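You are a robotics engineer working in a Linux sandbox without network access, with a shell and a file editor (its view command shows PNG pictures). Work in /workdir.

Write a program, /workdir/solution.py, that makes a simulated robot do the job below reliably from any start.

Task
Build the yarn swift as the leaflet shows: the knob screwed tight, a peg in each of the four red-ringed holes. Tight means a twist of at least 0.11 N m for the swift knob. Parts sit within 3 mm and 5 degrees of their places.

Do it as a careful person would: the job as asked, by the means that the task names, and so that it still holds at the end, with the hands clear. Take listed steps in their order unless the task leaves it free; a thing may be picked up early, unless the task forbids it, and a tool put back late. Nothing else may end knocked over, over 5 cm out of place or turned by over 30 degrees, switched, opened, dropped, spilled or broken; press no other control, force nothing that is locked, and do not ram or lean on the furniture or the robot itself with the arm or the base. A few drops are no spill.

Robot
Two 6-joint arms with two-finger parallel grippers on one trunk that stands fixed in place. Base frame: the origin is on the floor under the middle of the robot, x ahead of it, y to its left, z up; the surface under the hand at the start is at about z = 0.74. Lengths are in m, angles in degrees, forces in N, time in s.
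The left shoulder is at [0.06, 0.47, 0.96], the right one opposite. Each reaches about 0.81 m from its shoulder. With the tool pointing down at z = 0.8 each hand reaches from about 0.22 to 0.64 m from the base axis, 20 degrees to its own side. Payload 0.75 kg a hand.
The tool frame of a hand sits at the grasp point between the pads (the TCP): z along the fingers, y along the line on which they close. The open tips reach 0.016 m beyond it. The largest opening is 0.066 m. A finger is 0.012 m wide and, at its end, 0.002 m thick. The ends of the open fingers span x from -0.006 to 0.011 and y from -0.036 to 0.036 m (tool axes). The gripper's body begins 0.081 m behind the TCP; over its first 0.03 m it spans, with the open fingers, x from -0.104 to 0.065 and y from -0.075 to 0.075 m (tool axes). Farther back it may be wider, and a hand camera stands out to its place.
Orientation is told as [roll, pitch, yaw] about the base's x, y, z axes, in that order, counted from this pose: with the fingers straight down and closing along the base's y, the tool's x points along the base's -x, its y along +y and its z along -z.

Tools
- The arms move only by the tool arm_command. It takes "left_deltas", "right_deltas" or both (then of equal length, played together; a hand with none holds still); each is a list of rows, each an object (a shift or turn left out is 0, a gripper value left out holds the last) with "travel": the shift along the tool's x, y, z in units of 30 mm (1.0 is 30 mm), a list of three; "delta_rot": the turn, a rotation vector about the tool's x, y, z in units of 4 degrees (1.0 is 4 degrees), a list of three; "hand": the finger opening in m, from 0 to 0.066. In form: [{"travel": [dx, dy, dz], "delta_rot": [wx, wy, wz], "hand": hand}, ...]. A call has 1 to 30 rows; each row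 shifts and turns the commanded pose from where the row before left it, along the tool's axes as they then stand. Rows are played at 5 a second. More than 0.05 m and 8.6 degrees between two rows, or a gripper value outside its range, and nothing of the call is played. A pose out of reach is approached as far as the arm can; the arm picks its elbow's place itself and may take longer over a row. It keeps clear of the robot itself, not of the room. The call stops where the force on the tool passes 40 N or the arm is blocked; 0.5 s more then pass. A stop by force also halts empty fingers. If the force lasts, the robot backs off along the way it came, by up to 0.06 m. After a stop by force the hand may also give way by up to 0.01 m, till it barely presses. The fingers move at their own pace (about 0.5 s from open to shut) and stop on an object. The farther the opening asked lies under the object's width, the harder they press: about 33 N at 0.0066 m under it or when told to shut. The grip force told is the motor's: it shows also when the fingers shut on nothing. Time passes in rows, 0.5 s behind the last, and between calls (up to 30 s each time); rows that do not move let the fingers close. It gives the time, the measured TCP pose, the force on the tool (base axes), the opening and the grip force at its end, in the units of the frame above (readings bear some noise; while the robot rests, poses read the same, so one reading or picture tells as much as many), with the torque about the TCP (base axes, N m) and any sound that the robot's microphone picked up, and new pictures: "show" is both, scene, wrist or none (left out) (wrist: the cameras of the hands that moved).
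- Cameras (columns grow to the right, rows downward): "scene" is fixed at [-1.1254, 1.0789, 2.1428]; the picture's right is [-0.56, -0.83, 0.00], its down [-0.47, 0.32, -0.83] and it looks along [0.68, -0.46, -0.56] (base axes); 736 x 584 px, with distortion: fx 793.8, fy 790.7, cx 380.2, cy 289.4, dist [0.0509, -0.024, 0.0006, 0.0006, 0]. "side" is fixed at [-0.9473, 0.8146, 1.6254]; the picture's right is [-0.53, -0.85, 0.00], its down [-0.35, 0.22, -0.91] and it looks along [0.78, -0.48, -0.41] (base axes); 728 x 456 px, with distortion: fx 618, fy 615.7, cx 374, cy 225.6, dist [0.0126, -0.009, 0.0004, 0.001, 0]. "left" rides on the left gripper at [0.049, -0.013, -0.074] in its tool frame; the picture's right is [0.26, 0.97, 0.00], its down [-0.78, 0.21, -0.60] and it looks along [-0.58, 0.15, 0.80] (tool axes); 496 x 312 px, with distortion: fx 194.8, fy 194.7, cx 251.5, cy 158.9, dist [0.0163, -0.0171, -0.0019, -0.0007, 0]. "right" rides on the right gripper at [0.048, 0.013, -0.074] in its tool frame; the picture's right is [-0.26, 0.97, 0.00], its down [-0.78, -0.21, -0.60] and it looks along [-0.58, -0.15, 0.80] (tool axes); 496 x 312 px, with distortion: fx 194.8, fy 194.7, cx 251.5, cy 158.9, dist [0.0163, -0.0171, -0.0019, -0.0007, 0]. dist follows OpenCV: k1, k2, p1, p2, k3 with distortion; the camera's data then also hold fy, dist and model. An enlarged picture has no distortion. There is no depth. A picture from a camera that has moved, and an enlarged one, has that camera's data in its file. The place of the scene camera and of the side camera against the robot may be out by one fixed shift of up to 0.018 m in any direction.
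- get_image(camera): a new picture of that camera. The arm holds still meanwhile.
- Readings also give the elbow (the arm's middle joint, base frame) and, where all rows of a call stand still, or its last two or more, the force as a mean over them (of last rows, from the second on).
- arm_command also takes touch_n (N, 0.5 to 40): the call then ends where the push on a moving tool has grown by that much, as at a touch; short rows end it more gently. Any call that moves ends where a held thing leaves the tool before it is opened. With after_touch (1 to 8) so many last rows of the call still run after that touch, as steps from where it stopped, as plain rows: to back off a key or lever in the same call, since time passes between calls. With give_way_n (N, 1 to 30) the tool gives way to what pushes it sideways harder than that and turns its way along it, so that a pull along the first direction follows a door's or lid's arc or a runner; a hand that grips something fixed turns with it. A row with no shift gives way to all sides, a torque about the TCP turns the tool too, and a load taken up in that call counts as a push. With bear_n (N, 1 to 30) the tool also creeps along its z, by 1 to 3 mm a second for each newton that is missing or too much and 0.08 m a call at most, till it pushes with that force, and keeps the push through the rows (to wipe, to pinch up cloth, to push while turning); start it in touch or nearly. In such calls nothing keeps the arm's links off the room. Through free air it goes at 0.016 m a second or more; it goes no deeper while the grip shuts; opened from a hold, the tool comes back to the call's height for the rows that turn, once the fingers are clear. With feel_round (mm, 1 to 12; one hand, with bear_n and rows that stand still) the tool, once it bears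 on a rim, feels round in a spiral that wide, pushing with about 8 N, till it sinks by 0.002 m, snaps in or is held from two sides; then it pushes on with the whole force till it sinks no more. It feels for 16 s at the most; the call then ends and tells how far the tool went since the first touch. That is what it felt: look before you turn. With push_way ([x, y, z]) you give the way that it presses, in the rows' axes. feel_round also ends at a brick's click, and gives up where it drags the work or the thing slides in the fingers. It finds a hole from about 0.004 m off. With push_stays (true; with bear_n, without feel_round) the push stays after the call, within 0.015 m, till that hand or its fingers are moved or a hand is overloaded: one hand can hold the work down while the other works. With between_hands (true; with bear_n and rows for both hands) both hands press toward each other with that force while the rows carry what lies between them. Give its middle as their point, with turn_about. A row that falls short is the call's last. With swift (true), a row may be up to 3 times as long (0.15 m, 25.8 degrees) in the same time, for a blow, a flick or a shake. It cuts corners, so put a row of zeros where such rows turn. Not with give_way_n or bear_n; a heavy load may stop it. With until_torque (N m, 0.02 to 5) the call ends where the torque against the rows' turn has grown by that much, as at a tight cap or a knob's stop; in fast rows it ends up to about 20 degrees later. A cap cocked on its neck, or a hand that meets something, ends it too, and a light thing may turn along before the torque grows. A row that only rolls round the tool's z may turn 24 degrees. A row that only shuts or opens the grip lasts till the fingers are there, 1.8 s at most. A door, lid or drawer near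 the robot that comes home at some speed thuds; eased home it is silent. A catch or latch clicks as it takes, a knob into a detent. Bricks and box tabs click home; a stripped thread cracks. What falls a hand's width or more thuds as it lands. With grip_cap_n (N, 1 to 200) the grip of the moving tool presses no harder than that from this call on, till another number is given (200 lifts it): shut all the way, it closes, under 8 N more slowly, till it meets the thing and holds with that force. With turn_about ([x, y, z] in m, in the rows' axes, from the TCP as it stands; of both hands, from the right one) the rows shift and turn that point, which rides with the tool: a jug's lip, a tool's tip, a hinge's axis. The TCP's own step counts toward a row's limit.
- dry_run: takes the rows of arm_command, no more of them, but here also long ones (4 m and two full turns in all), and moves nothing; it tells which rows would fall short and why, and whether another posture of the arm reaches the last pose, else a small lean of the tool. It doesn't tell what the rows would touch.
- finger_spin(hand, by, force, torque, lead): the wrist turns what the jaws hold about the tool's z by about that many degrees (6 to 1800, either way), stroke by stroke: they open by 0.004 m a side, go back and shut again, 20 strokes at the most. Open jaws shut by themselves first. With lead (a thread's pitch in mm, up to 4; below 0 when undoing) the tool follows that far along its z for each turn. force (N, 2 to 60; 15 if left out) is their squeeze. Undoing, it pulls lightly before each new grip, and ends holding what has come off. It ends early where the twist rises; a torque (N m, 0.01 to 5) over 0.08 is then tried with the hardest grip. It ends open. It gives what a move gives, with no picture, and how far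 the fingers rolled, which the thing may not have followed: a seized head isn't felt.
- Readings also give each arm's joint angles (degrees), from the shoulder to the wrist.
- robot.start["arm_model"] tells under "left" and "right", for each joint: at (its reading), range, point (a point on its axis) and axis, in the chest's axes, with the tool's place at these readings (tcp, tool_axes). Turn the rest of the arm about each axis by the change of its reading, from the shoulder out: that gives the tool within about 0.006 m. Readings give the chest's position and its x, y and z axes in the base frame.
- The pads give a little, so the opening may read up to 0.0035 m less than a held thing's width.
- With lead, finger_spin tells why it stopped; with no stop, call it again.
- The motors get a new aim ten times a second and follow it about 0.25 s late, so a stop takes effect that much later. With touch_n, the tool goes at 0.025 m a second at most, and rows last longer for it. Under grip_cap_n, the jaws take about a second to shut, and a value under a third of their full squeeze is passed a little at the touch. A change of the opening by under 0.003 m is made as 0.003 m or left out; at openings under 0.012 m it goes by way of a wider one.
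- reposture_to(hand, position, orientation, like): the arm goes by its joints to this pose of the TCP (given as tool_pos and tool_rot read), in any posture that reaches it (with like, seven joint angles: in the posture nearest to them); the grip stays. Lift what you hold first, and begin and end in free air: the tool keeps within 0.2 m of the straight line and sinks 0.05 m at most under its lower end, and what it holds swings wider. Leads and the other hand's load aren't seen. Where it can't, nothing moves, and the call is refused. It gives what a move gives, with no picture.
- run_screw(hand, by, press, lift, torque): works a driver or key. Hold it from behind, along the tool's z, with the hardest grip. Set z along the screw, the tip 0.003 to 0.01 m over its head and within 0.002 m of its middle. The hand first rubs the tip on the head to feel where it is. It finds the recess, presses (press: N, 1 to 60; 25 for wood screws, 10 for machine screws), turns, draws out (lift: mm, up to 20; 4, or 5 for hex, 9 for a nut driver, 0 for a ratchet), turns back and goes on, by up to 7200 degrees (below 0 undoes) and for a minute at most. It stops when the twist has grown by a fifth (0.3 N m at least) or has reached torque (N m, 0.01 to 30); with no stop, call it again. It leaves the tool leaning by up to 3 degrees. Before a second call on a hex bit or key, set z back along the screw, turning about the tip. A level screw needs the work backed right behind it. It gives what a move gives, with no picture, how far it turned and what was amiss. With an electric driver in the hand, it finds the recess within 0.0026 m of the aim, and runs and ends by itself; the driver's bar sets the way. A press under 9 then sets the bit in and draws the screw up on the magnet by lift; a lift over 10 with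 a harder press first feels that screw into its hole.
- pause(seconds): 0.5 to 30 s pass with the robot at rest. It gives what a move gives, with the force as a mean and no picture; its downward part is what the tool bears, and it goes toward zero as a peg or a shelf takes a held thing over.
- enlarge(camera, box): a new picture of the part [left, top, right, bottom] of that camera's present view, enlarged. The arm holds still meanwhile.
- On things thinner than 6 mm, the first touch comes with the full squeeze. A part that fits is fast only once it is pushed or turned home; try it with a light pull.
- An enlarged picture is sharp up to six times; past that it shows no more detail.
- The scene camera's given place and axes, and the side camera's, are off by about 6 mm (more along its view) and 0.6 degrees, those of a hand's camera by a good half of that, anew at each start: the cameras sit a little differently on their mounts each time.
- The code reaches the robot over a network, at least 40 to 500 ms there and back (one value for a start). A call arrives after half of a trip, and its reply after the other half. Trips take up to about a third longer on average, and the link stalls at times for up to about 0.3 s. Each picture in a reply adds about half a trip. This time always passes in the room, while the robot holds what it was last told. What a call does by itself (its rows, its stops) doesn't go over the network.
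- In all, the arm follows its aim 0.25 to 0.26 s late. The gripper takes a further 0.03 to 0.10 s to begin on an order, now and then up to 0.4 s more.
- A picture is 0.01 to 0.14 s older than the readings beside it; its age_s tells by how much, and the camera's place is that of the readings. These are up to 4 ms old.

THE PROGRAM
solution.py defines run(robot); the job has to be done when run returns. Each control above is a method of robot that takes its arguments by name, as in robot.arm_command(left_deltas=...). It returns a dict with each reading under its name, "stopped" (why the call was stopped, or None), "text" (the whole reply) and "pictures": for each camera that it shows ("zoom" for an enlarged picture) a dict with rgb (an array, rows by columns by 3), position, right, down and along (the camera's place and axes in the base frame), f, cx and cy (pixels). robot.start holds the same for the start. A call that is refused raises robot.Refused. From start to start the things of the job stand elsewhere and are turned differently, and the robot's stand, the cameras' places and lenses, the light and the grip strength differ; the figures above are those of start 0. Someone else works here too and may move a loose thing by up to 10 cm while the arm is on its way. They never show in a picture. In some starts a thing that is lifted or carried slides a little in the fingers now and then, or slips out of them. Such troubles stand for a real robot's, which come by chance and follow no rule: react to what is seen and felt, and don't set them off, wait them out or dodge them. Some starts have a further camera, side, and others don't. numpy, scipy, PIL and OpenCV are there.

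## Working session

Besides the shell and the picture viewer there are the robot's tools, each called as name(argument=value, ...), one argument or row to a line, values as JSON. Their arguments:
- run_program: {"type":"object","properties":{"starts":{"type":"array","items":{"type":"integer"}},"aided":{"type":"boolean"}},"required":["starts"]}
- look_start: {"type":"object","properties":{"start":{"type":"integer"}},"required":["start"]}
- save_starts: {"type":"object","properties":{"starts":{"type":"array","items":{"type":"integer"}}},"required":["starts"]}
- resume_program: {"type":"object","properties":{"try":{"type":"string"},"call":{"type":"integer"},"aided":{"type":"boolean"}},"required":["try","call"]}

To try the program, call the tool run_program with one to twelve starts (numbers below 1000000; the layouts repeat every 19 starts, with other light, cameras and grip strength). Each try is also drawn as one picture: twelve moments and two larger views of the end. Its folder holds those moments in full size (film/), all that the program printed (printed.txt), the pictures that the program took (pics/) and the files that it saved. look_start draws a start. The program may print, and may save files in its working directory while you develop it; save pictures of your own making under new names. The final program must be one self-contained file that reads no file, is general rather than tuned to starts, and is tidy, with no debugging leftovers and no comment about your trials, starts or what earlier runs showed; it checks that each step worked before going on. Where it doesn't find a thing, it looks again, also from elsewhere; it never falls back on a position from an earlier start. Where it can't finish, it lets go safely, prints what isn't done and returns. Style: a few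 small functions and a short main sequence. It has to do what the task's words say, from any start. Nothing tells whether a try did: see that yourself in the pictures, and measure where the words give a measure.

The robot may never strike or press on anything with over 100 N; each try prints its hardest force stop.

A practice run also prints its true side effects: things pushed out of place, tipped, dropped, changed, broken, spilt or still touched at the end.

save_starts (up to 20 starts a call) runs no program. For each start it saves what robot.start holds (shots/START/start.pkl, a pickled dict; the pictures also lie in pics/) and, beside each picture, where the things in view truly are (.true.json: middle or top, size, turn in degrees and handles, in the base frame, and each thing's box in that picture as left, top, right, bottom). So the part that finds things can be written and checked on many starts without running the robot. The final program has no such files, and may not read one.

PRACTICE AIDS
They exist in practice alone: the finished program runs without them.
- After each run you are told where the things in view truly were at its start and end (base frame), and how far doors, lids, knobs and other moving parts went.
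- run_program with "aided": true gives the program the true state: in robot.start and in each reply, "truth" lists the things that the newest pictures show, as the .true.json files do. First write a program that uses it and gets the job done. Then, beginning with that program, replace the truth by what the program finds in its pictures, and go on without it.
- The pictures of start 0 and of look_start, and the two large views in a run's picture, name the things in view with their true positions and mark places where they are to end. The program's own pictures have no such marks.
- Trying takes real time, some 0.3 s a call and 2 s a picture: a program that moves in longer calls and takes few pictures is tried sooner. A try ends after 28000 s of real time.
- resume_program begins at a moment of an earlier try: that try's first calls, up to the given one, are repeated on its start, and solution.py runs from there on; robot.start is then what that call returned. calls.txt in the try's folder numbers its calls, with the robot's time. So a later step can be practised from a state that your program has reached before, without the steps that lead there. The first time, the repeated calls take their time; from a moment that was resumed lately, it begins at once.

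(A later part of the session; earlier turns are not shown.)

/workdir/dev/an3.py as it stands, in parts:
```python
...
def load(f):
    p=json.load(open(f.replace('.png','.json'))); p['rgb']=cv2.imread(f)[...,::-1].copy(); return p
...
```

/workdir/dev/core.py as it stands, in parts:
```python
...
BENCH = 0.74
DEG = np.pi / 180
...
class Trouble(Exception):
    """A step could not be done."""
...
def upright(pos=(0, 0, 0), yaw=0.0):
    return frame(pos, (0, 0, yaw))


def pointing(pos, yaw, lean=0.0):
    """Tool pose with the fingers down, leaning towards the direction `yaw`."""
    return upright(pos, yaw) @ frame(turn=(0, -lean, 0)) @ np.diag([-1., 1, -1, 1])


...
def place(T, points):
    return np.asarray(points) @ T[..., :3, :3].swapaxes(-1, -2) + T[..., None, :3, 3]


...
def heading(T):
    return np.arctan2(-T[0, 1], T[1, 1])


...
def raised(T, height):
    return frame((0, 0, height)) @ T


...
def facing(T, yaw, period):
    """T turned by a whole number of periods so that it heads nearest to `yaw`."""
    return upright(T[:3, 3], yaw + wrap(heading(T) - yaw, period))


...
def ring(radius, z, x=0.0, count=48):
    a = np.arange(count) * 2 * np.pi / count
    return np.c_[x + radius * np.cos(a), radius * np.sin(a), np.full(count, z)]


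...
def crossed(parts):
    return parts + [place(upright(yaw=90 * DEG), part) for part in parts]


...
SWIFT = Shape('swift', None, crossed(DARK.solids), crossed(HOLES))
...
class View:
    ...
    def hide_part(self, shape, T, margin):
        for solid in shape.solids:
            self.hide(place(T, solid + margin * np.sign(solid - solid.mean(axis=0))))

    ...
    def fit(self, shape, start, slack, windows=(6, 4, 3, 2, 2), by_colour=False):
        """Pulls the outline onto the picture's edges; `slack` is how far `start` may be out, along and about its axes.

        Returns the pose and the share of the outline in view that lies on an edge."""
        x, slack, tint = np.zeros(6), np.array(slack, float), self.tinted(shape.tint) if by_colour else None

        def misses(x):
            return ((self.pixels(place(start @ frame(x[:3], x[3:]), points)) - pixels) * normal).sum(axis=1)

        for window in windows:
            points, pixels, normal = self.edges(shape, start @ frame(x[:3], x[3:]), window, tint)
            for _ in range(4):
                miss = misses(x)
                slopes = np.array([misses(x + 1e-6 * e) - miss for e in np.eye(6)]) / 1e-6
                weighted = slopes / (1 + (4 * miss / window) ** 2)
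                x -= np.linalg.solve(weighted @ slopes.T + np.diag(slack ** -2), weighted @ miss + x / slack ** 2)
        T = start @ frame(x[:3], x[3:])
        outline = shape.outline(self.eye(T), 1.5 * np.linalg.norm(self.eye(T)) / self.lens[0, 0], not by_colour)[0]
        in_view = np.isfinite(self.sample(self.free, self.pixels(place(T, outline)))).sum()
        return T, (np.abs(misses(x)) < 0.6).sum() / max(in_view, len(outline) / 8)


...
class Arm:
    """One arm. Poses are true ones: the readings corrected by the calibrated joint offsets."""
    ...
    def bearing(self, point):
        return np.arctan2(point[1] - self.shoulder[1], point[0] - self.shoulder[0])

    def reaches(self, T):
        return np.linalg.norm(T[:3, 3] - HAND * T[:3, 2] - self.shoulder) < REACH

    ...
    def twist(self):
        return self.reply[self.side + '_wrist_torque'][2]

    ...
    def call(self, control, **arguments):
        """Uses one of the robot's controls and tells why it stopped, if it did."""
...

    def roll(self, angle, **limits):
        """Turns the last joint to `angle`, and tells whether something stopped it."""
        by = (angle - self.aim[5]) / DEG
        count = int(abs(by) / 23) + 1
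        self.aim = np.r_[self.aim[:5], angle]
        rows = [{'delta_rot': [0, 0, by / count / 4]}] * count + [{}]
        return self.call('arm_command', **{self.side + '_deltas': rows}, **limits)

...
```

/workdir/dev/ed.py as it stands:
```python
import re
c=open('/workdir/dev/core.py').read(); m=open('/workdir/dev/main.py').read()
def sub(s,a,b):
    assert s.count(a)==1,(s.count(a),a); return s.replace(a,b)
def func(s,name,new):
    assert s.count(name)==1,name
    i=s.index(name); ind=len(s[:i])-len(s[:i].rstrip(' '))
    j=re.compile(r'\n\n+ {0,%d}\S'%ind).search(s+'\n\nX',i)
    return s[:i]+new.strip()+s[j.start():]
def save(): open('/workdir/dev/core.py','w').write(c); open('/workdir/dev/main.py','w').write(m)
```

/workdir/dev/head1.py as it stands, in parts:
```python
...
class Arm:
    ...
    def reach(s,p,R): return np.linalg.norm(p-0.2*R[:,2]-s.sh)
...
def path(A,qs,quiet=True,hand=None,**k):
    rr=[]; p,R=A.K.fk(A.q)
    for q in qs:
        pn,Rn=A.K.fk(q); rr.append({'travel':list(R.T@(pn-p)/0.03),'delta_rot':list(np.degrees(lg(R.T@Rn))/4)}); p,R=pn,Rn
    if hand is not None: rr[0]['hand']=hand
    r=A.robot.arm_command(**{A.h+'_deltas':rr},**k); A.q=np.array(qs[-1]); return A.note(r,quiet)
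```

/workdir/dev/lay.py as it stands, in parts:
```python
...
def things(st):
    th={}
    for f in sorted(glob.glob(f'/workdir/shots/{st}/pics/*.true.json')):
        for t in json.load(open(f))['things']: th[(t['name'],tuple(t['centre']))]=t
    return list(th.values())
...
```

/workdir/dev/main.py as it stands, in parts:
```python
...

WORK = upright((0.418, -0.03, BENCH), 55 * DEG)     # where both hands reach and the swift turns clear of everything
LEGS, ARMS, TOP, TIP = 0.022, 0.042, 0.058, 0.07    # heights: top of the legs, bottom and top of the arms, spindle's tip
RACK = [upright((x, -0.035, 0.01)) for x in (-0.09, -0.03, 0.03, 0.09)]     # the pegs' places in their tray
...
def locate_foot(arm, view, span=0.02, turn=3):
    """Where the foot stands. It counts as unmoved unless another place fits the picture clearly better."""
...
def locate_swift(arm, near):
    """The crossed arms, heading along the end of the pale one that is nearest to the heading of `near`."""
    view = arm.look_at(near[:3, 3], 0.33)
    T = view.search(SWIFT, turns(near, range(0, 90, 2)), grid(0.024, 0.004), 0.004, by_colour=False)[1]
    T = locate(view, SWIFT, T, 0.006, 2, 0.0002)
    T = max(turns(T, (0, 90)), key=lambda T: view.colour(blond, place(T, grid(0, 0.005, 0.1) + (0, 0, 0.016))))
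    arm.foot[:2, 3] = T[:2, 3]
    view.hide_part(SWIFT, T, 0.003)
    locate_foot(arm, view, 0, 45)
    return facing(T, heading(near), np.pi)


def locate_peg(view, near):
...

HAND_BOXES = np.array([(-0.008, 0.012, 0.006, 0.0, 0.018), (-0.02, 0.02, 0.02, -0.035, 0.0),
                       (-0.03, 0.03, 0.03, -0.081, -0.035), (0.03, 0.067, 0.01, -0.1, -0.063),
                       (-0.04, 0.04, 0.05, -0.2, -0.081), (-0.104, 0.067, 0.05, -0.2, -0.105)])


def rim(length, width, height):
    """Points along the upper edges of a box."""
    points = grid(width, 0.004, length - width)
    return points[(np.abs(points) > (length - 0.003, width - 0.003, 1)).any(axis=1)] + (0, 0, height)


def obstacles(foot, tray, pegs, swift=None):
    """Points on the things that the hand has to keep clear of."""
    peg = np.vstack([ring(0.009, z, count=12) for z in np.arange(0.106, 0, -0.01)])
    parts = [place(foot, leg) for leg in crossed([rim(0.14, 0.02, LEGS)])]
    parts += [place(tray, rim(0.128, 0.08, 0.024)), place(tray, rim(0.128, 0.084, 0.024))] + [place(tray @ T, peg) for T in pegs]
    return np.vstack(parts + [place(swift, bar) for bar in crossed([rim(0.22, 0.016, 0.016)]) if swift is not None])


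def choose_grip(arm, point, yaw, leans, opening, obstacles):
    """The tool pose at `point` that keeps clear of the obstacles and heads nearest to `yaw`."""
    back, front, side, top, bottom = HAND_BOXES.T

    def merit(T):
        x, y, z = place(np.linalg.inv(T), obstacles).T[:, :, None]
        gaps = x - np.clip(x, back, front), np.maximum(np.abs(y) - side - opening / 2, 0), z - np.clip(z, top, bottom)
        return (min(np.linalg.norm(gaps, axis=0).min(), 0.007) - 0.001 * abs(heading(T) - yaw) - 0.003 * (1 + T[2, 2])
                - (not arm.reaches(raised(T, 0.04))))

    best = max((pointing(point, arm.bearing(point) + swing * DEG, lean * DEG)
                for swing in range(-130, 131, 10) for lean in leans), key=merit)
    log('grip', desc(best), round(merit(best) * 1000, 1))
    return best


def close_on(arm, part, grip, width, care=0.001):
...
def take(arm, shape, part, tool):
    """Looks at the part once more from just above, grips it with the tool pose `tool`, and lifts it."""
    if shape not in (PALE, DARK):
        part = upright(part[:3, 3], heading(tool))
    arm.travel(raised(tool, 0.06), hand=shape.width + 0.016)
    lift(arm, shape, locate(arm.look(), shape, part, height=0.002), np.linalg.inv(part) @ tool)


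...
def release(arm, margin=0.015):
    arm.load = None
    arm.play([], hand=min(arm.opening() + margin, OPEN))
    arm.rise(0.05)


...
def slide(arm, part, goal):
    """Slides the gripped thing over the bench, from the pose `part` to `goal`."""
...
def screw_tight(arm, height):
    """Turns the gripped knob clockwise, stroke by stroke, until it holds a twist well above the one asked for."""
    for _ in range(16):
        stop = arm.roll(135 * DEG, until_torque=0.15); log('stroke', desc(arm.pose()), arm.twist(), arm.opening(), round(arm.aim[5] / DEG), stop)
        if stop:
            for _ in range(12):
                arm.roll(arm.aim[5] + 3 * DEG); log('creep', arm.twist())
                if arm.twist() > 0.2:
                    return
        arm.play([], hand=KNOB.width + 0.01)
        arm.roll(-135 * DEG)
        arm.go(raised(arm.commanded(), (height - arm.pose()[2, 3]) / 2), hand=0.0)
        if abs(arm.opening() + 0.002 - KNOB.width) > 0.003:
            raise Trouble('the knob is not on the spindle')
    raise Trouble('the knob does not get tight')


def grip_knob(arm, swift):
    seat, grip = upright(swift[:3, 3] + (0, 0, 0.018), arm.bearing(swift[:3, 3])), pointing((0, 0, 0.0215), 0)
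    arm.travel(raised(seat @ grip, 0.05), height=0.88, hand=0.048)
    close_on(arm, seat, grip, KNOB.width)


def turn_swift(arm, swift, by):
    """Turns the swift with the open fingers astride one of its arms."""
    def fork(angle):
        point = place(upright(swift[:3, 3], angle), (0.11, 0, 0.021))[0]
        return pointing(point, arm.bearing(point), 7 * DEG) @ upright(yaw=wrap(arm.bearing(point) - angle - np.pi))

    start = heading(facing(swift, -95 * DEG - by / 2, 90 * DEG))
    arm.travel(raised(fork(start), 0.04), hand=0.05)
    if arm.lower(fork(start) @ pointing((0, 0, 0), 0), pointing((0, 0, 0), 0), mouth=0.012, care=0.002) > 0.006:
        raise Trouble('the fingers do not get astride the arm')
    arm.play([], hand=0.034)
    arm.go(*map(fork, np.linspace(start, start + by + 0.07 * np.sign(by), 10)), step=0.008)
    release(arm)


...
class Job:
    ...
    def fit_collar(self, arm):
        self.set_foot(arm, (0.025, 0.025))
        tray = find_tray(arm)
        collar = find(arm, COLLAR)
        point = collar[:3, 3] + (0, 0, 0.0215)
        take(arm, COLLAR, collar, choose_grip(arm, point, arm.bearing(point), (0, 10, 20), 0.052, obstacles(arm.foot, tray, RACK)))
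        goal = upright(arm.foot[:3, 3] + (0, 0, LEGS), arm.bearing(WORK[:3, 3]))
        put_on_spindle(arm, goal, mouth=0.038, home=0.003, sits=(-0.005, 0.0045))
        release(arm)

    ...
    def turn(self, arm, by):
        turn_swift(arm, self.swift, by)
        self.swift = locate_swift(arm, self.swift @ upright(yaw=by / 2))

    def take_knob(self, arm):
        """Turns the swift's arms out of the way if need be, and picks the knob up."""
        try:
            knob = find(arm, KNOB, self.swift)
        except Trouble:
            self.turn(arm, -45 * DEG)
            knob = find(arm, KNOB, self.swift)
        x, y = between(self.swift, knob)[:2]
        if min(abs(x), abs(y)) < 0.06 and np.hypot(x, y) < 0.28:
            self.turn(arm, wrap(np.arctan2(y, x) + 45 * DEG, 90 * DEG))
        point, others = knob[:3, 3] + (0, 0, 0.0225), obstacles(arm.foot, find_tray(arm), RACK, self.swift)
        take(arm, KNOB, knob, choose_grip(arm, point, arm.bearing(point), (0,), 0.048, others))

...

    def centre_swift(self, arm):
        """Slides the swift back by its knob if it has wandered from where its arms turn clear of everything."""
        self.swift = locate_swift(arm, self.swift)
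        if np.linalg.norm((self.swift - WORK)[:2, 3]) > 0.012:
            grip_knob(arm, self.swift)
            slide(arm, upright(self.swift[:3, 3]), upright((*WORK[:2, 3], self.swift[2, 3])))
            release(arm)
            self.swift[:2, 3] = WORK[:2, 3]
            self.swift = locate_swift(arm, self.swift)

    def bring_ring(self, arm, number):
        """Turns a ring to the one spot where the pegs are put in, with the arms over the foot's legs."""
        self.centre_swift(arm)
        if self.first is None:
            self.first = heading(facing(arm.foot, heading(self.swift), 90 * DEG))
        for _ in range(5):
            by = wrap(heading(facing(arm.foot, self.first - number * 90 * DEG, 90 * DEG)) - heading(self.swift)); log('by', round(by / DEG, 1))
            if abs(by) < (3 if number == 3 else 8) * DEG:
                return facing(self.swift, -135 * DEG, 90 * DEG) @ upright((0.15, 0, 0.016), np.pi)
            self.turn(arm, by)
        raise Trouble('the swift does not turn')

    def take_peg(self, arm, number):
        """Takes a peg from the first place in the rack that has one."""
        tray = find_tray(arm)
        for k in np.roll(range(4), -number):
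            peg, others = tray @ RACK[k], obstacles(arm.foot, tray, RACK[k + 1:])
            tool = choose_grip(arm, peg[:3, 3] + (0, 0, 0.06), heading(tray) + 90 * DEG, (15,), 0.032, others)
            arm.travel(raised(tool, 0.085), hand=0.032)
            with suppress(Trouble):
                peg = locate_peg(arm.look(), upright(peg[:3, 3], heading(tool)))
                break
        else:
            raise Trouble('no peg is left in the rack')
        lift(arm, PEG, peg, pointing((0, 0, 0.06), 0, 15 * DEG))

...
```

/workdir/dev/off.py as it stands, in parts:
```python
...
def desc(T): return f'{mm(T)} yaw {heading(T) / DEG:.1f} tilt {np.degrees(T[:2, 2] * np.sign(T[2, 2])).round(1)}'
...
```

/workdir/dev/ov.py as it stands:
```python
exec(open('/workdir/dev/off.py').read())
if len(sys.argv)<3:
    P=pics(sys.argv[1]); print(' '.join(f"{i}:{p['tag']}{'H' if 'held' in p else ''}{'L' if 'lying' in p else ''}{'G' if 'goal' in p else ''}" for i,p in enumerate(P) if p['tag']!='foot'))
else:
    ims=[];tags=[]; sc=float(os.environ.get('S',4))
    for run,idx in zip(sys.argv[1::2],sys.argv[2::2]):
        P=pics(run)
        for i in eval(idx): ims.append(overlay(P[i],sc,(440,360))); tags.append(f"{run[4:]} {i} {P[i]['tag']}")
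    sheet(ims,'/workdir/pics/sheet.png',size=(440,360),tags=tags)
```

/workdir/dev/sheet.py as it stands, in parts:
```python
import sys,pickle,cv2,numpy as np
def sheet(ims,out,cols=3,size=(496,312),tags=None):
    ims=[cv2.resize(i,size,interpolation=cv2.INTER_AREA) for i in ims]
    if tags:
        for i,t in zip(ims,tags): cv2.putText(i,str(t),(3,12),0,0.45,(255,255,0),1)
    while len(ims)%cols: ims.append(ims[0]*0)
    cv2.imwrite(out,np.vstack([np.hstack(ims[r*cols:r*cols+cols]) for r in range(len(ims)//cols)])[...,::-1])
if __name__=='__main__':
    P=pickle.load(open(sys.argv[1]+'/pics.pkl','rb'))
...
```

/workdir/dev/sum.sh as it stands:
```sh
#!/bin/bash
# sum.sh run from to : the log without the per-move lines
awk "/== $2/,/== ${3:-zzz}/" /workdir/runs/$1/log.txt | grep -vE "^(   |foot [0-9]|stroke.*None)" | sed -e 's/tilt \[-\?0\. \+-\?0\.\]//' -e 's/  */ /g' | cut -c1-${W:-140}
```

View /workdir/start0/pics/000_scene.png

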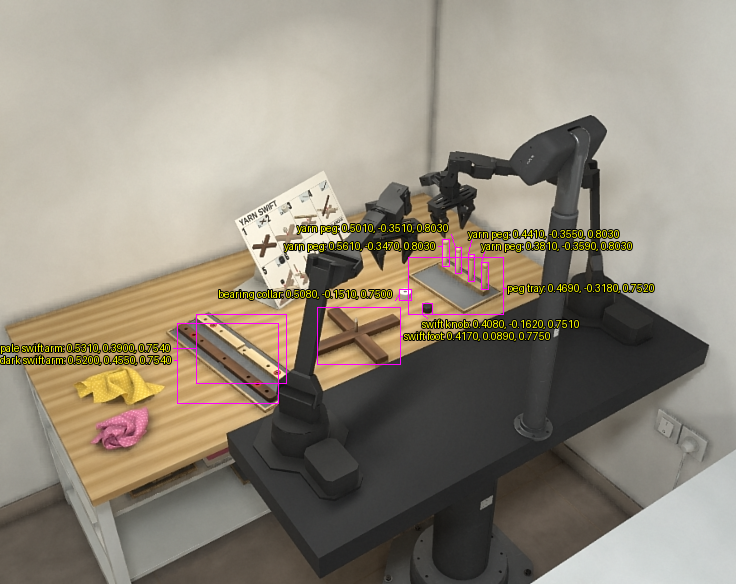

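```bash
cd /workdir && cp dev/core.py dev/core_v5.py && cp dev/main.py dev/main_v5.py && W=170 dev/sum.sh 022_start45 "knob" "peg 2" | head -70; cat dev/lay.py
```

```text
== knob 485.7 552.4 770
lying swift 0.68 0.65 [419.2 -24.4 781.7] yaw -9.8 tilt [-0.1 -0.1]
foot at 0.57 0.57 [419.5 -24.7 740. ] yaw 55.3 [ 0.3 -0.3 0. ]
find knob 0.7 [ 333. -160. 744.] yaw -0.0 
find knob 0.52 [ 520. -110. 744.] yaw -0.0 
find knob 0.57 [ 425. -396. 744.] yaw -0.0 
find knob 0.65 [ 342. -413. 744.] yaw -0.0 
find knob 0.54 [ 517. -104. 744.] yaw -0.0 
find knob 0.97 [ 330. -154. 744.] yaw -0.0 
lying knob 0.98 0.82 [ 329. -160.2 741.8] yaw 0.0 
tray 0.67 0.85 [ 383.8 -336.4 739.7] yaw 6.5 
grip [ 329. -160.2 764.3] yaw 49.0 1.5
lying knob 0.97 0.74 [ 329. -159.9 738.6] yaw 49.1 
held knob 0.64 0.74 [ 0.93 0.45 -1.64] [ 0.03 -0. -0. ] [ 0.7 0.5 24.1]
held knob 0.62 0.75 [ 0.06 -0.19 -0.19] [ 0.03 -0. -0. ] [ 0.6 0.3 24.3]
foot at 0.66 0.69 [418.4 -24.8 739.9] yaw 55.4 tilt [ 0. -0.] [-1.1 -0.1 -0.1]
held knob 0.59 0.76 [-0.72 -0.02 0.75] [ 0.02 -0. 0. ] [ 1.4 0.2 23.5]
SEAT knob nudge 0 left 4.9 5.6 off [ 0.42 -0.54] F 7.4
stroke [418.7 -25.8 819.3] yaw 177.6 tilt [0.2 0.6] -0.13 0.0301 -126 stopped in row 3 (right hand): the torque grew by the amount asked; the commanded pose is now the me
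creep 0.21
== peg 1 485.7 756.5 1122
lying swift 0.66 0.62 [418.5 -24.5 781.6] yaw 32.4 tilt [0.1 0. ]
foot at 0.01 0.69 [417.4 -25.4 740. ] yaw 85.0 [-1.1 -0.9 0. ]
by -37.4
lying swift 0.65 0.49 [416.2 -23.8 781.6] yaw 83.5 tilt [-0.1 -0. ]
foot at 0.57 0.57 [416.8 -23.8 740. ] yaw 85.2 [0.6 0. 0. ]
by 1.7
tray 0.64 0.85 [ 383.6 -336.7 739.7] yaw 6.5 
grip [ 298.2 -381.7 809.7] yaw 60.3 tilt [ -7.3 -12.9] 6.3
racked 0.48 0.43 [-0.94 2.22]
held peg 0.53 0.66 [-1.44 1.16 0.3 ] [-0.18 0. -0. ] [16.8 1.2 56.6]
held peg 0.55 0.67 [ 0.46 -0.11 -1.25] [-0.04 0. -0. ] [16.7 1.1 57.9]
ring 0.8 [ 398.2 -174.8 797.6] yaw 83.5 
held peg 0.56 0.68 [-0.38 -0.18 0.31] [-0.09 0. 0. ] [17. 0.9 57.5]
ring 0.3 [ 397.3 -178.8 792.8] yaw 83.2 tilt [-0.3 0.2]
SEAT peg 0 left -1.2 off [-3.1 0.64] F 2.2 [ 397.9 -175.2 797.6] yaw 83.5 
ring 0.6 [ 398.9 -176.2 797.6] yaw 83.5 
== peg 2 485.7 894.6 1320
import json,glob,pickle,numpy as np
def things(st):
    th={}
    for f in sorted(glob.glob(f'/workdir/shots/{st}/pics/*.true.json')):
        for t in json.load(open(f))['things']: th[(t['name'],tuple(t['centre']))]=t
    return list(th.values())
if __name__=='__main__':
  for st in range(19):
    T=things(st); g=lambda n:[t for t in T if t['name']==n]
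    S=pickle.load(open(f'/workdir/shots/{st}/start.pkl','rb'))
    f=lambda t:'(%.2f %.2f %s)'%(t['centre'][0],t['centre'][1],round(t.get('yaw',0)))
    sl=np.array([.06,.47]); sr=np.array([.06,-.47]); ft=np.array(g('swift foot')[0]['centre'][:2])
    print(st,'foot',f(g('swift foot')[0]),'dL %.2f dR %.2f'%(np.linalg.norm(ft-sl),np.linalg.norm(ft-sr)),'col',*[f(t)+'%.3f'%t['centre'][2] for t in g('bearing collar')],'knob',*[f(t) for t in g('swift knob')],'pale',*[f(t) for t in g('pale swift arm')],'tray',*[f(t) for t in g('peg tray')],np.round(S['chest position'],3),'side' in S['pictures'])
  print(T[0]); print(set(t['name'] for t in T))
  print(S['arm_model']['right'])
```

```bash
cd /workdir && for s in 45 49 50 46 43; do echo "--- $s"; grep -E "^(stroke|creep)" runs/022_start$s/log.txt | sed -e 's/tilt \[[^]]*\]//' | cut -c1-110 | tail -5; done; grep -E "foot at" runs/022_start45/log.txt | tail -8 | cut -c1-100
```

```text
--- 45
stroke [419.1 -24.9 819.2] yaw -83.5  0.04 0.0303 135 None
stroke [418.7 -25.1 818.6] yaw -83.1  0.07 0.0301 135 None
stroke [414.4 -23.2 817.1] yaw -82.8  0.06 0.0301 135 None
stroke [418.7 -25.8 819.3] yaw 177.6  -0.13 0.0301 -126 stopped in row 3 (right hand): the torque grew by the 
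creep 0.21
--- 49
stroke [408.8 -25.  822.4] yaw 178.8  -0.1 0.0303 -127 stopped in row 2 (right hand): the torque grew by the a
creep 0.14
creep 0.19
creep 0.17
creep 0.22
--- 50
stroke [415.7 -28.8 818.1] yaw -83.0  0.03 0.03 135 None
stroke [416.  -27.  822.1] yaw -82.6  0.01 0.0303 135 None
stroke [411.5 -26.3 819.9] yaw 39.4  0.03 0.0248 13 stopped in row 9 (right hand): the torque grew by the amou
creep -0.02
creep 0.25
--- 46
stroke [424.5 -24.7 820.8] yaw -83.0  0.03 0.0303 135 None
stroke [425.8 -28.2 820.2] yaw 15.8  -0.08 0.03 36 stopped in row 10 (right hand): the torque grew by the amou
creep 0.08
creep 0.17
creep 0.33
--- 43
creep 0.12
creep 0.16
creep 0.2
creep 0.08
creep 0.22
foot at 0.57 0.57 [419.5 -24.7 740. ] yaw 55.3 tilt [0. 0.] [ 0.3 -0.3  0. ]
foot at 0.66 0.69 [418.4 -24.8 739.9] yaw 55.4 tilt [ 0. -0.] [-1.1 -0.1 -0.1]
foot at 0.01 0.69 [417.4 -25.4 740. ] yaw 85.0 tilt [0. 0.] [-1.1 -0.9  0. ]
foot at 0.57 0.57 [416.8 -23.8 740. ] yaw 85.2 tilt [0. 0.] [0.6 0.  0. ]
foot at 0.57 0.57 [416.8 -24.6 740. ] yaw 85.1 tilt [0. 0.] [0.8 0.6 0. ]
foot at 0.61 0.61 [417.1 -24.4 740. ] yaw 85.1 tilt [0. 0.] [-0.3  0.5  0. ]
foot at 0.58 0.58 [417.  -24.7 740. ] yaw 85.1 tilt [0. 0.] [-0.3  0.5  0. ]
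foot at 0.58 0.58 [416.9 -24.7 740. ] yaw 85.1 tilt [0. 0.] [0.6 0.5 0. ]
```

```bash
cd /workdir && cat > /tmp/e1.py <<'EOF'
exec(open('/workdir/dev/ed.py').read())
c=func(c,"def roll(",'''def roll(self, angle, pace=23, **limits):
        """Turns the last joint to `angle`, `pace` degrees a row, and tells whether something stopped it."""
        by = (angle - self.aim[5]) / DEG
        count = int(abs(by) / pace) + 1
        self.aim = np.r_[self.aim[:5], angle]
        rows = [{'delta_rot': [0, 0, by / count / 4]}] * count + [{}]
        return self.call('arm_command', **{self.side + '_deltas': rows}, **limits)
''')
m=sub(m,"stop = arm.roll(135 * DEG, until_torque=0.15)","stop = arm.roll(135 * DEG, 12, until_torque=0.2)")
m=sub(m,"if arm.twist() > 0.2:","if arm.twist() > 0.25:")
m=sub(m,'''    arm.foot[:2, 3] = T[:2, 3]
    view.hide_part(SWIFT, T, 0.003)
    locate_foot(arm, view, 0, 45)
''','''    view.hide_part(SWIFT, T, 0.003)
    arm.foot = upright((*T[:2, 3], BENCH), heading(T))     # legs that do not show lie under the arms
    with suppress(Trouble):
        locate_foot(arm, view, 0, 45)
''')
m=func(m,"def centre_swift(",'''def centre_swift(self, arm):
        """Slides the swift by its knob to where its arms turn clear of everything and the rings come within reach."""
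        self.swift = locate_swift(arm, self.swift)
        yaw = heading(facing(arm.foot, 55 * DEG, 90 * DEG))
        by = 40 * DEG - yaw if yaw > 60 * DEG and self.first is None else 0.0     # clockwise only, which tightens
        if by or np.linalg.norm((self.swift - WORK)[:2, 3]) > 0.01:
            goal = upright((*WORK[:2, 3], self.swift[2, 3]), by)
            grip_knob(arm, self.swift)
            slide(arm, upright(self.swift[:3, 3]), goal)
            release(arm)
            self.swift = locate_swift(arm, goal @ upright(yaw=heading(self.swift)))
''')
m=sub(m,"start = heading(facing(swift, -95 * DEG - by / 2, 90 * DEG))","start = heading(facing(swift, -140 * DEG - min(by, 0), 90 * DEG))")
m=sub(m,"            self.turn(arm, by)\n        raise","            self.turn(arm, np.clip(by, -95 * DEG, 45 * DEG))\n        raise")
m=sub(m,"        for _ in range(4):\n            try:","        for _ in range(6):\n            try:")
save()
EOF
python3 /tmp/e1.py; python3 - <<'EOF'
import pickle
s=pickle.load(open('/workdir/shots/0/start.pkl','rb')); print(s['arm_model']['right']['range'])
EOF
grep -h -B1 "^lying swift" runs/022_start{38,41,43,46,53,56}/log.txt | grep "^lying" | awk '{print $5,$6,$7}' | tr -d '[]' | awk '{x=$1; if(x<min||min=="")min=x; if(x>max)max=x} END{print min,max}'; for s in 38 41 43 46 53 56 50 49; do grep "^lying swift" runs/022_start$s/log.txt | sed -e 's/  */ /g' -e 's/\[ /[/' | awk '{printf "%s,%s ", $5,$6}' | tr -d '['; echo; done; grep -h "^grip" runs/02[12]_start*/log.txt | grep -v "809\." | sed -e 's/  */ /g' | cut -c1-80 | awk '$NF<5' | head -20
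```

```text
[[-175.0, 175.0], [-104.0, 70.0], [0.0, 0.0], [2.0, 178.0], [-175.0, 175.0], [-105.0, 126.0], [-175.0, 175.0]]
408.1 427.8
427.8,-21.7 424.7,-24.1 425.2,-24. 424.2,-25.1 426.6,-28. 423.2,-25.5 424.5,-24. 425.,-23.4 421.8,-27.7 425.8,-23.2 422.9,-24.9 424.6,-23.6 
427.1,-34.1 427.2,-34.6 425.2,-31.8 424.,-32.8 424.,-32.9 424.1,-31.6 424.5,-31.6 423.9,-31.7 423.3,-31.7 424.5,-35.5 
409.8,-28.1 410.1,-28. 416.5,-25.9 415.9,-26.3 416.,-26.4 417.8,-25. 416.1,-26. 416.2,-25.5 415.,-26.2 418.1,-25. 
426.6,-24.1 426.8,-23.7 424.1,-24.3 422.5,-27.5 423.4,-26. 423.9,-27.9 423.6,-25.9 423.8,-27.7 423.5,-26. 424.5,-27.5 
423.8,-24.1 423.9,-24.1 423.9,-21.8 425.7,-23.6 425.8,-24. 425.7,-21.5 424.4,-23.3 424.1,-23.5 424.2,-23.3 426.4,-21.1 
408.8,-29.3 409.5,-29. 412.7,-27.4 408.9,-29. 409.6,-28.9 408.5,-29.4 408.7,-29.1 410.7,-28. 411.4,-27.4 408.1,-28.4 
420.2,-26.7 418.8,-28.7 419.2,-28.6 423.1,-16.5 414.1,-29. 413.8,-29.6 414.,-29.9 414.6,-32.1 415.,-29. 411.2,-33. 411.3,-32.9 411.,-33.1 411.2,-33.3 
414.3,-24.2 414.4,-24.6 418.1,-22.8 406.9,-25.2 425.3,-32.5 426.2,-30.9 425.7,-30.4 425.6,-33.7 426.4,-31.6 426.2,-31.8 426.3,-32.1 426.2,-32. 426.4,-31.8 
grip [ 481.2 -288.1 765.7] yaw 83.3 tilt [-0. -0.] 0.4
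grip [ 400.6 -277.7 768.5] yaw 79.5 tilt [-0. -0.] 3.9
grip [ 328.9 -274.9 768.7] yaw 65.9 tilt [-0. -0.] 4.0
grip [ 330.1 -346.7 772.2] yaw -95.5 tilt [-0. -0.] 4.0
grip [ 484.3 -319.1 769.6] yaw 79.6 tilt [-0. -0.] 4.4
grip [ 637.3 -158.3 763.8] yaw 38.4 tilt [-0. -0.] -993.2
grip [ 636.7 -157.9 764. ] yaw 38.4 tilt [-0. -0.] -993.2
grip [ 637.6 -157.6 763.2] yaw 38.4 tilt [-0. -0.] -993.2
grip [ 401.3 -277. 768.6] yaw 79.5 tilt [-0. -0.] 4.0
grip [ 329. -160.2 764.3] yaw 49.0 tilt [-0. -0.] 1.5
grip [ 331.8 -346.6 769.7] yaw -95.6 tilt [-0. -0.] 3.7
grip [ 328.7 -346.6 765.4] yaw 44.7 tilt [-0. -0.] 1.2
grip [ 309.1 -317.9 767.6] yaw 31.4 tilt [-0. -0.] 0.0
grip [ 309.4 -317.7 766.7] yaw 31.4 tilt [-0. -0.] 0.0
grip [ 308.5 -317.8 768. ] yaw 31.5 tilt [-0. -0.] 0.0
grip [ 309.3 -317.5 766.6] yaw 31.5 tilt [-0. -0.] -0.0
```

```bash
cd /workdir && cat > /tmp/e2.py <<'EOF'
exec(open('/workdir/dev/ed.py').read())
m=sub(m,"WORK = upright((0.418, -0.03","WORK = upright((0.421, -0.03")
m=sub(m,"[:2, 3]) > 0.01:\n            goal","[:2, 3]) > 0.009:\n            goal")
m=func(m,"def choose_grip(",'''def choose_grip(arm, point, yaw, leans, opening, obstacles):
    """The tool pose at `point` that keeps clear of the obstacles, leans least and heads nearest to `yaw`."""
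    back, front, side, top, bottom = HAND_BOXES.T

    def room(T):
        x, y, z = place(np.linalg.inv(T), obstacles).T[:, :, None]
        gaps = x - np.clip(x, back, front), np.maximum(np.abs(y) - side - opening / 2, 0), z - np.clip(z, top, bottom)
        return min(np.linalg.norm(gaps, axis=0).min(), 0.007) - (not arm.reaches(raised(T, 0.04)))

    best = max((pointing(point, arm.bearing(point) + swing * DEG, lean * DEG) for swing in range(-130, 131, 10) for lean in leans),
               key=lambda T: room(T) - 0.001 * abs(heading(T) - yaw) - 0.015 * (1 + T[2, 2]))
    log('grip', desc(best), round(room(best) * 1000, 1))
    if room(best) <= 0:
        raise Trouble('the hand cannot get at the part')
    return best
''')
save()
EOF
python3 /tmp/e2.py; cat > /tmp/t1.py <<'EOF'
exec(open('/workdir/dev/off.py').read())
def log(*a): print(*a)
exec(open('/workdir/dev/main.py').read())
import re
class Fake: start=pickle.load(open('/workdir/shots/0/start.pkl','rb'))
R=Arm(Fake,'right')
num=lambda l:[float(x) for x in re.findall(r'-?\d+\.?\d*',l)]
for f in sorted(glob.glob('/workdir/runs/022_start*/log.txt')+glob.glob('/workdir/runs/021_start*/log.txt')):
    tray=swift=None; tag=''; seen=set()
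    for l in open(f):
        if l.startswith('=='): tag=l.split()[1]
        if l.startswith('tray'): n=num(l); tray=upright(np.array(n[2:5])/1000,n[5]*DEG)
        if l.startswith('lying swift'): n=num(l); swift=upright(np.array(n[2:5])/1000,n[5]*DEG)
        if l.startswith('grip') and tag in('knob','collar') and tag not in seen:
            seen.add(tag); n=num(l); p=np.array(n[:3])/1000; tray=facing(tray,0,np.pi)
            print(f[14:25],tag,n[-1],end=' ')
            try: choose_grip(R,p,R.bearing(p),(0,10,20,30,38,45),0.048 if tag=='knob' else 0.052,obstacles(WORK,tray,RACK,swift if tag=='knob' else None))
            except Trouble as t: print(t)
EOF
python3 /tmp/t1.py | grep -v "tilt \[-\?0\. \+-\?0\.\] 7.0" | sed 's/  */ /g'
```

```text
021_start23 collar 6.3 grip [ 571.9 -158.3 764.4] yaw 71.3 tilt [-3.2 -9.4] 7.0
021_start25 knob 0.4 grip [ 481.2 -288.1 765.7] yaw 83.4 tilt [-0. -0.] 1.4
021_start26 collar 3.9 grip [ 400.6 -277.7 768.5] yaw 79.4 tilt [-0. -0.] 4.8
021_start28 collar 5.0 grip [ 476.5 -287.1 764.6] yaw 93.7 tilt [-0. -0.] 6.1
021_start29 collar 4.0 grip [ 328.9 -274.9 768.7] yaw 66.0 tilt [-0. -0.] 4.5
021_start30 collar 4.0 grip [ 330.1 -346.7 772.2] yaw -95.5 tilt [-0. -0.] 6.0
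021_start35 collar 4.4 grip [ 484.3 -319.1 769.6] yaw 79.6 tilt [-0. -0.] 5.5
021_start36 collar 5.2 grip [ 448.9 -324.9 769.4] yaw -79.5 tilt [-1.8 9.8] 7.0
022_start41 knob 5.1 grip [ 469.4 -288.8 765.7] yaw -66.1 tilt [-4. 9.1] 7.0
022_start42 collar 6.6 grip [ 574.3 -159.4 763.2] yaw 51.1 tilt [-6.2 -7.7] 7.0
022_start43 collar 7.0 grip [ 567. -177.4 765.8] yaw 30.0 tilt [-8.6 -5. ] 7.0
022_start45 collar 4.0 grip [ 401.3 -277. 768.6] yaw 79.5 tilt [-0. -0.] 4.9
022_start45 knob 1.5 grip [ 329. -160.2 764.3] yaw 49.0 tilt [-12.8 -14.8] 5.2
022_start49 collar 3.7 grip [ 331.8 -346.6 769.7] yaw -95.6 tilt [-0. -0.] 5.7
022_start50 knob 1.2 grip [ 328.7 -346.6 765.4] yaw 44.7 tilt [-0. -0.] 1.6
022_start55 collar 5.2 grip [ 450.8 -324.4 770. ] yaw -79.6 tilt [-1.8 9.8] 7.0
022_start55 knob 0.0 grip [ 309.1 -317.9 767.6] yaw 31.4 tilt [-0. -0.] 0.0
the hand cannot get at the part
```

```bash
cd /workdir && W=150 dev/sum.sh 022_start55 "knob" | head -24; python3 dev/ov.py 022_start55 | tr ' ' '\n' | grep knob | head -12 | tr '\n' ' '; python3 - <<'EOF'
import sys; sys.path.insert(0,'/workdir/dev')
from lay import things
for t in things(17):
    if t['name'] in('swift knob','peg tray','yarn peg','bearing collar'): print(t['name'],t['centre'],t.get('size'),t.get('yaw'))
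EOF
```

```text
== knob 481.8 545.8 762
lying swift 0.66 0.65 [416.1 -29.5 781.6] yaw -11.6 tilt [-0.1 0. ]
foot at 0.48 0.48 [416.6 -30.1 740. ] yaw 56.1 [ 0.5 -0.6 0. ]
find knob 0.82 [ 310. -317. 744.] yaw -0.0 
lying knob 0.89 0.88 [ 309.1 -317.9 745.1] yaw 0.1 
tray 0.68 0.89 [ 419.6 -338.5 740.3] yaw 9.1 
grip [ 309.1 -317.9 767.6] yaw 31.4 0.0
lying knob 0.86 0.77 [ 308.2 -317.3 745.5] yaw 31.4 
TROUBLE something is in the way of the fingers 587.0
lying swift 0.64 0.63 [416.5 -29.7 781.5] yaw -11.6 
foot at 0.44 0.44 [416.9 -30.4 740. ] yaw 56.1 [ 0.4 -0.7 0. ]
find knob 0.84 [ 310. -317. 744.] yaw -0.0 
lying knob 0.91 0.89 [ 309.4 -317.7 744.2] yaw 0.0 
tray 0.7 0.84 [ 419.5 -338.8 740.3] yaw 9.1 
grip [ 309.4 -317.7 766.7] yaw 31.4 0.0
lying knob 0.86 0.69 [ 307.8 -317.5 745.7] yaw 31.4 
TROUBLE something is in the way of the fingers 639.0
lying swift 0.65 0.66 [416.3 -29.4 781.3] yaw -11.6 
foot at 0.45 0.45 [416.8 -30.2 740. ] yaw 56.1 [ 0.5 -0.8 0. ]
find knob 0.81 [ 310. -317. 744.] yaw -0.0 
lying knob 0.91 0.86 [ 308.5 -317.8 745.5] yaw -0.0 
tray 0.72 0.88 [ 419.5 -339. 740.3] yaw 9.1 
grip [ 308.5 -317.8 768. ] yaw 31.5 0.0
lying knob 0.84 0.75 [ 308.2 -317.7 745.7] yaw 31.6 
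41:knobL 42:knobL 43:knobL 44:knobL 45:knobL 46:knobL 47:knobL 48:knobL 49:knobL 50:knobL 51:knobL 52:knobL bearing collar [0.446, -0.324, 0.756] [0.036, 0.034, 0.02] 29.0
yarn peg [0.33, -0.389, 0.803] [0.016, 0.016, 0.106] -81.0
yarn peg [0.389, -0.379, 0.803] [0.016, 0.016, 0.106] -81.0
yarn peg [0.449, -0.369, 0.803] [0.016, 0.016, 0.106] -81.0
yarn peg [0.508, -0.359, 0.803] [0.016, 0.016, 0.106] -81.0
swift knob [0.303, -0.317, 0.757] [0.032, 0.032, 0.022] 26.0
peg tray [0.413, -0.339, 0.752] [0.17, 0.26, 0.024] -81.0
```

```bash
cd /workdir && S=2.5 python3 dev/ov.py 022_start55 "[43,44,45]"; awk '/== knob/,/TROUBLE/' runs/022_start55/log.txt | tail -14 | sed -e 's/  */ /g' | cut -c1-150
```

```text
tray 0.68 0.89 [ 419.6 -338.5 740.3] yaw 9.1 tilt [-0. -0.]
grip [ 309.1 -317.9 767.6] yaw 31.4 tilt [-0. -0.] 0.0
 r 23 575.3 at [ 306.3 -319.9 827.3] yaw 31.3 tilt [0.3 0.2] lag [-2.7 -2. -0.2] [ 0. 0.3 -0.5 0.1 -0.2 -0.1] F [0.9, 0.1, 1.4] open 0.048 
lying knob 0.86 0.77 [ 308.2 -317.3 745.5] yaw 31.4 tilt [-0. 0.]
 r 1 576.9 at [ 307.8 -318.8 815.2] yaw 31.2 tilt [0.3 0.3] lag [-2.5 -2.8 -0.5] [ 0.1 0.2 -0.4 0.2 -0.3 -0.3] F [-0.7, -0.1, 2.2] open 0.048 
 r 1 578.1 at [ 308.9 -317. 806.1] yaw 31.7 tilt [-0. -0.1] lag [-1.7 -2.1 -0.8] [ 0.2 0.1 -0.4 -0. 0.1 0.3] F [1.0, 0.4, 2.9] open 0.048 
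 r 1 579.4 at [ 309.2 -316.9 800.3] yaw 31.7 tilt [0.2 0. ] lag [-0.9 -1.8 -0. ] [ 0.2 0. -0.1 -0. -0.4 0.5] F [1.4, 0.9, 2.6] open 0.048 
 r 1 580.6 at [ 308.8 -317. 795.5] yaw 31.0 tilt [-0.1 0. ] lag [-0.6 -1.6 0.2] [ 0.2 0.1 -0.1 0.1 -0.3 -0.3] F [0.9, 0.4, 2.7] open 0.048 
 r 1 582.0 at [ 308.3 -316.2 791. ] yaw 31.6 tilt [ 0.1 -0.2] lag [-0.6 -0.7 -0.4] [ 0.2 -0.1 -0. -0.3 -0.2 0.5] F [0.2, -0.2, 3.5] open 0.048 
 r 1 583.3 at [ 307.6 -317.3 788.1] yaw 31.5 tilt [ 0. -0.1] lag [-1.3 -1. -0.5] [ 0.2 0. -0.2 -0.3 -0.1 0.5] F [1.4, -0.1, 2.5] open 0.048 
 r 1 584.5 at [ 307.4 -317.2 785.6] yaw 31.5 tilt [ 0. -0.1] lag [-1.9 -0.9 -1. ] [ 0.1 -0. -0.3 -0.4 0.1 0.5] F [-0.2, 0.7, 2.4] open 0.048 
 r 1 585.8 at [ 307.5 -317.3 783.7] yaw 31.5 tilt [ 0. -0.1] lag [-2.3 -0.9 -0.9] [ 0.1 0. -0.4 -0.4 0.1 0.6] F [-0.5, 0.5, 2.8] open 0.048 
 r 1 587.0 at [ 308.2 -317.1 783.4] yaw 31.5 tilt [-0.2 -0.1] lag [-2.1 -0.7 0.8] [ 0. 0.4 -0.5 -0.3 0.1 0.5] F [-2.3, -0.2, 10.1] open 0.048 
TROUBLE something is in the way of the fingers 587.0
```

View /workdir/pics/sheet.png

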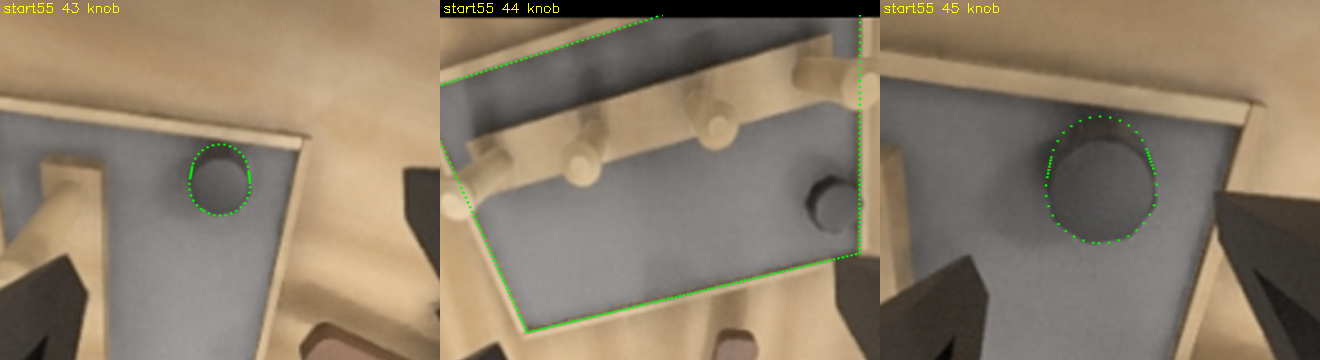

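```bash
cd /workdir && cat > /tmp/e3.py <<'EOF'
exec(open('/workdir/dev/ed.py').read())
m=sub(m,'''HAND_BOXES = np.array([(-0.008, 0.012, 0.006, 0.0, 0.018), (-0.02, 0.02, 0.02, -0.035, 0.0),
                       (-0.03, 0.03, 0.03, -0.081, -0.035), (0.03, 0.067, 0.01, -0.1, -0.063),
                       (-0.04, 0.04, 0.05, -0.2, -0.081), (-0.104, 0.067, 0.05, -0.2, -0.105)])
''','''# The hand with its fingers a little open, in the tool's frame: least x, greatest x, greatest |y|, least z, greatest z.
HAND_BOXES = np.array([(-0.007, 0.011, 0.028, 0.0, 0.018), (-0.014, 0.014, 0.036, -0.016, 0.0),
                       (-0.02, 0.02, 0.044, -0.035, -0.016), (-0.03, 0.03, 0.054, -0.081, -0.035),
                       (0.03, 0.067, 0.034, -0.1, -0.063), (-0.04, 0.04, 0.075, -0.2, -0.081),
                       (-0.104, 0.067, 0.075, -0.2, -0.105)])
''')
m=func(m,"def obstacles(",'''def obstacles(foot, tray, pegs, swift=None):
    """Points on the things that the hand has to keep clear of, the robot's own deck among them."""
    peg = np.vstack([ring(0.009, z, count=12) for z in np.arange(0.106, 0, -0.01)])
    parts = [rim(0.18, 0.6, z) for z in (0.78, 0.805, 0.833)] + [place(foot, leg) for leg in crossed([rim(0.14, 0.02, LEGS)])]
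    parts += [place(tray, rim(0.124 + wall, 0.08 + wall, 0.024)) for wall in (0, 0.004)] + [place(tray @ T, peg) for T in pegs]
    return np.vstack(parts + [place(swift, bar) for bar in crossed([rim(0.22, 0.016, 0.016)]) if swift is not None])
''')
m=sub(m,"def choose_grip(arm, point, yaw, leans, opening, obstacles):","def choose_grip(arm, point, yaw, obstacles, leans=(0, 10, 20, 30, 38, 45)):")
m=sub(m,"np.maximum(np.abs(y) - side - opening / 2, 0)","np.maximum(np.abs(y) - side, 0)")
m=sub(m,"choose_grip(arm, point, arm.bearing(point), (0, 10, 20), 0.052, obstacles(arm.foot, tray, RACK))","choose_grip(arm, point, arm.bearing(point), obstacles(arm.foot, tray, RACK))")
m=sub(m,"choose_grip(arm, point, arm.bearing(point), (0,), 0.048, others)","choose_grip(arm, point, arm.bearing(point), others)")
m=sub(m,"heading(tray) + 90 * DEG, (15,), 0.032, others)","heading(tray) + 90 * DEG, others, (15,))")
m=sub(m,"hand=shape.width + 0.016)","hand=shape.width + 0.013)")
save()
EOF
python3 /tmp/e3.py; sed -i 's/choose_grip(R,p,R.bearing(p),(0,10,20,30,38,45),0.048 if tag==.knob. else 0.052,/choose_grip(R,p,R.bearing(p),/' /tmp/t1.py; cat >> /tmp/t1.py <<'EOF'
import time
for st in range(19):
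    T=things(st); t=[x for x in T if x['name']=='peg tray'][0]; tray=facing(upright((*t['centre'][:2],BENCH),(t['yaw']+90)*DEG),0,np.pi)
    log=lambda *a: print(a[1].split('yaw')[1].split('tilt')[0],a[2],end=' |')
    print('L',st,end=' '); t0=time.time()
    for k in range(4):
        try: choose_grip(R,(tray@RACK[k])[:3,3]+(0,0,0.06),heading(tray)+90*DEG,obstacles(WORK,tray,RACK[k+1:]),(15,))
        except Trouble as e: print(e)
    print(round(time.time()-t0,2))
EOF
python3 /tmp/t1.py | grep -v "tilt \[-\?0\. \+-\?0\.\] 7.0" | sed 's/  */ /g'
```

```text
021_start23 collar 6.3 grip [ 571.9 -158.3 764.4] yaw 31.3 tilt [-8.5 -5.2] 7.0
021_start25 knob 0.4 grip [ 481.2 -288.1 765.7] yaw 93.4 tilt [-0. -0.] 3.6
021_start30 collar 4.0 grip [ 330.1 -346.7 772.2] yaw -65.5 tilt [-4.1 9.1] 6.4
021_start36 collar 5.2 grip [ 448.9 -324.9 769.4] yaw -79.5 tilt [-1.8 9.8] 7.0
022_start41 knob 5.1 grip [ 469.4 -288.8 765.7] yaw -66.1 tilt [-4. 9.1] 7.0
022_start42 collar 6.6 grip [ 574.3 -159.4 763.2] yaw 31.1 tilt [-8.5 -5.1] 7.0
022_start43 collar 7.0 grip [ 567. -177.4 765.8] yaw 30.0 tilt [-8.6 -5. ] 7.0
022_start45 knob 1.5 grip [ 329. -160.2 764.3] yaw 49.0 tilt [-18.8 -21.6] 6.8
022_start49 collar 3.7 grip [ 331.8 -346.6 769.7] yaw -105.6 tilt [2.7 9.6] 7.0
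022_start50 knob 1.2 grip [ 328.7 -346.6 765.4] yaw 44.7 tilt [-0. -0.] 1.6
022_start55 collar 5.2 grip [ 450.8 -324.4 770. ] yaw -79.6 tilt [-1.8 9.8] 7.0
022_start55 knob 0.0 grip [ 309.1 -317.9 767.6] yaw 31.4 tilt [-0. -0.] 0.0
the hand cannot get at the part
L 0 49.0 7.0 | 56.8 7.0 | 55.1 7.0 | 93.8 7.0 |0.2
L 1 57.5 7.0 | 55.6 7.0 | 54.1 7.0 | 92.9 7.0 |0.19
L 2 58.8 7.0 | 60.0 7.0 | 61.0 7.0 | 101.7 7.0 |0.19
L 3 50.0 7.0 | 57.7 7.0 | 56.0 7.0 | 94.7 7.0 |0.2
L 4 51.3 7.0 | 48.4 7.0 | 46.1 7.0 | 84.3 7.0 |0.21
L 5 62.0 7.0 | 61.5 7.0 | 61.0 7.0 | 100.7 7.0 |0.22
L 6 51.9 7.0 | 51.1 7.0 | 60.5 6.9 | 100.0 7.0 |0.21
L 7 51.4 7.0 | 58.4 7.0 | 56.4 7.0 | 94.9 7.0 |0.22
L 8 57.1 7.0 | 58.7 7.0 | 59.8 7.0 | 100.6 7.0 |0.21
L 9 55.5 7.0 | 55.0 7.0 | 54.6 7.0 | 94.3 7.0 |0.21
L 10 46.1 7.0 | 39.8 7.0 | 45.4 7.0 | 82.3 7.0 |0.21
L 11 44.5 7.0 | 40.3 7.0 | 37.3 7.0 | 85.0 7.0 |0.21
L 12 49.9 7.0 | 47.3 7.0 | 45.6 7.0 | 84.3 7.0 |0.21
L 13 57.7 7.0 | 57.4 7.0 | 57.1 7.0 | 97.0 7.0 |0.21
L 14 51.1 7.0 | 50.2 7.0 | 49.4 7.0 | 98.8 7.0 |0.21
L 15 47.1 7.0 | 46.0 7.0 | 45.2 7.0 | 94.5 7.0 |0.21
L 16 50.0 7.0 | 48.0 7.0 | 46.6 7.0 | 85.5 7.0 |0.21
L 17 57.0 7.0 | 55.6 7.0 | 54.6 7.0 | 103.9 7.0 |0.23
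L 18 54.8 7.0 | 61.2 7.0 | 58.8 7.0 | 97.1 7.0 |0.21
```

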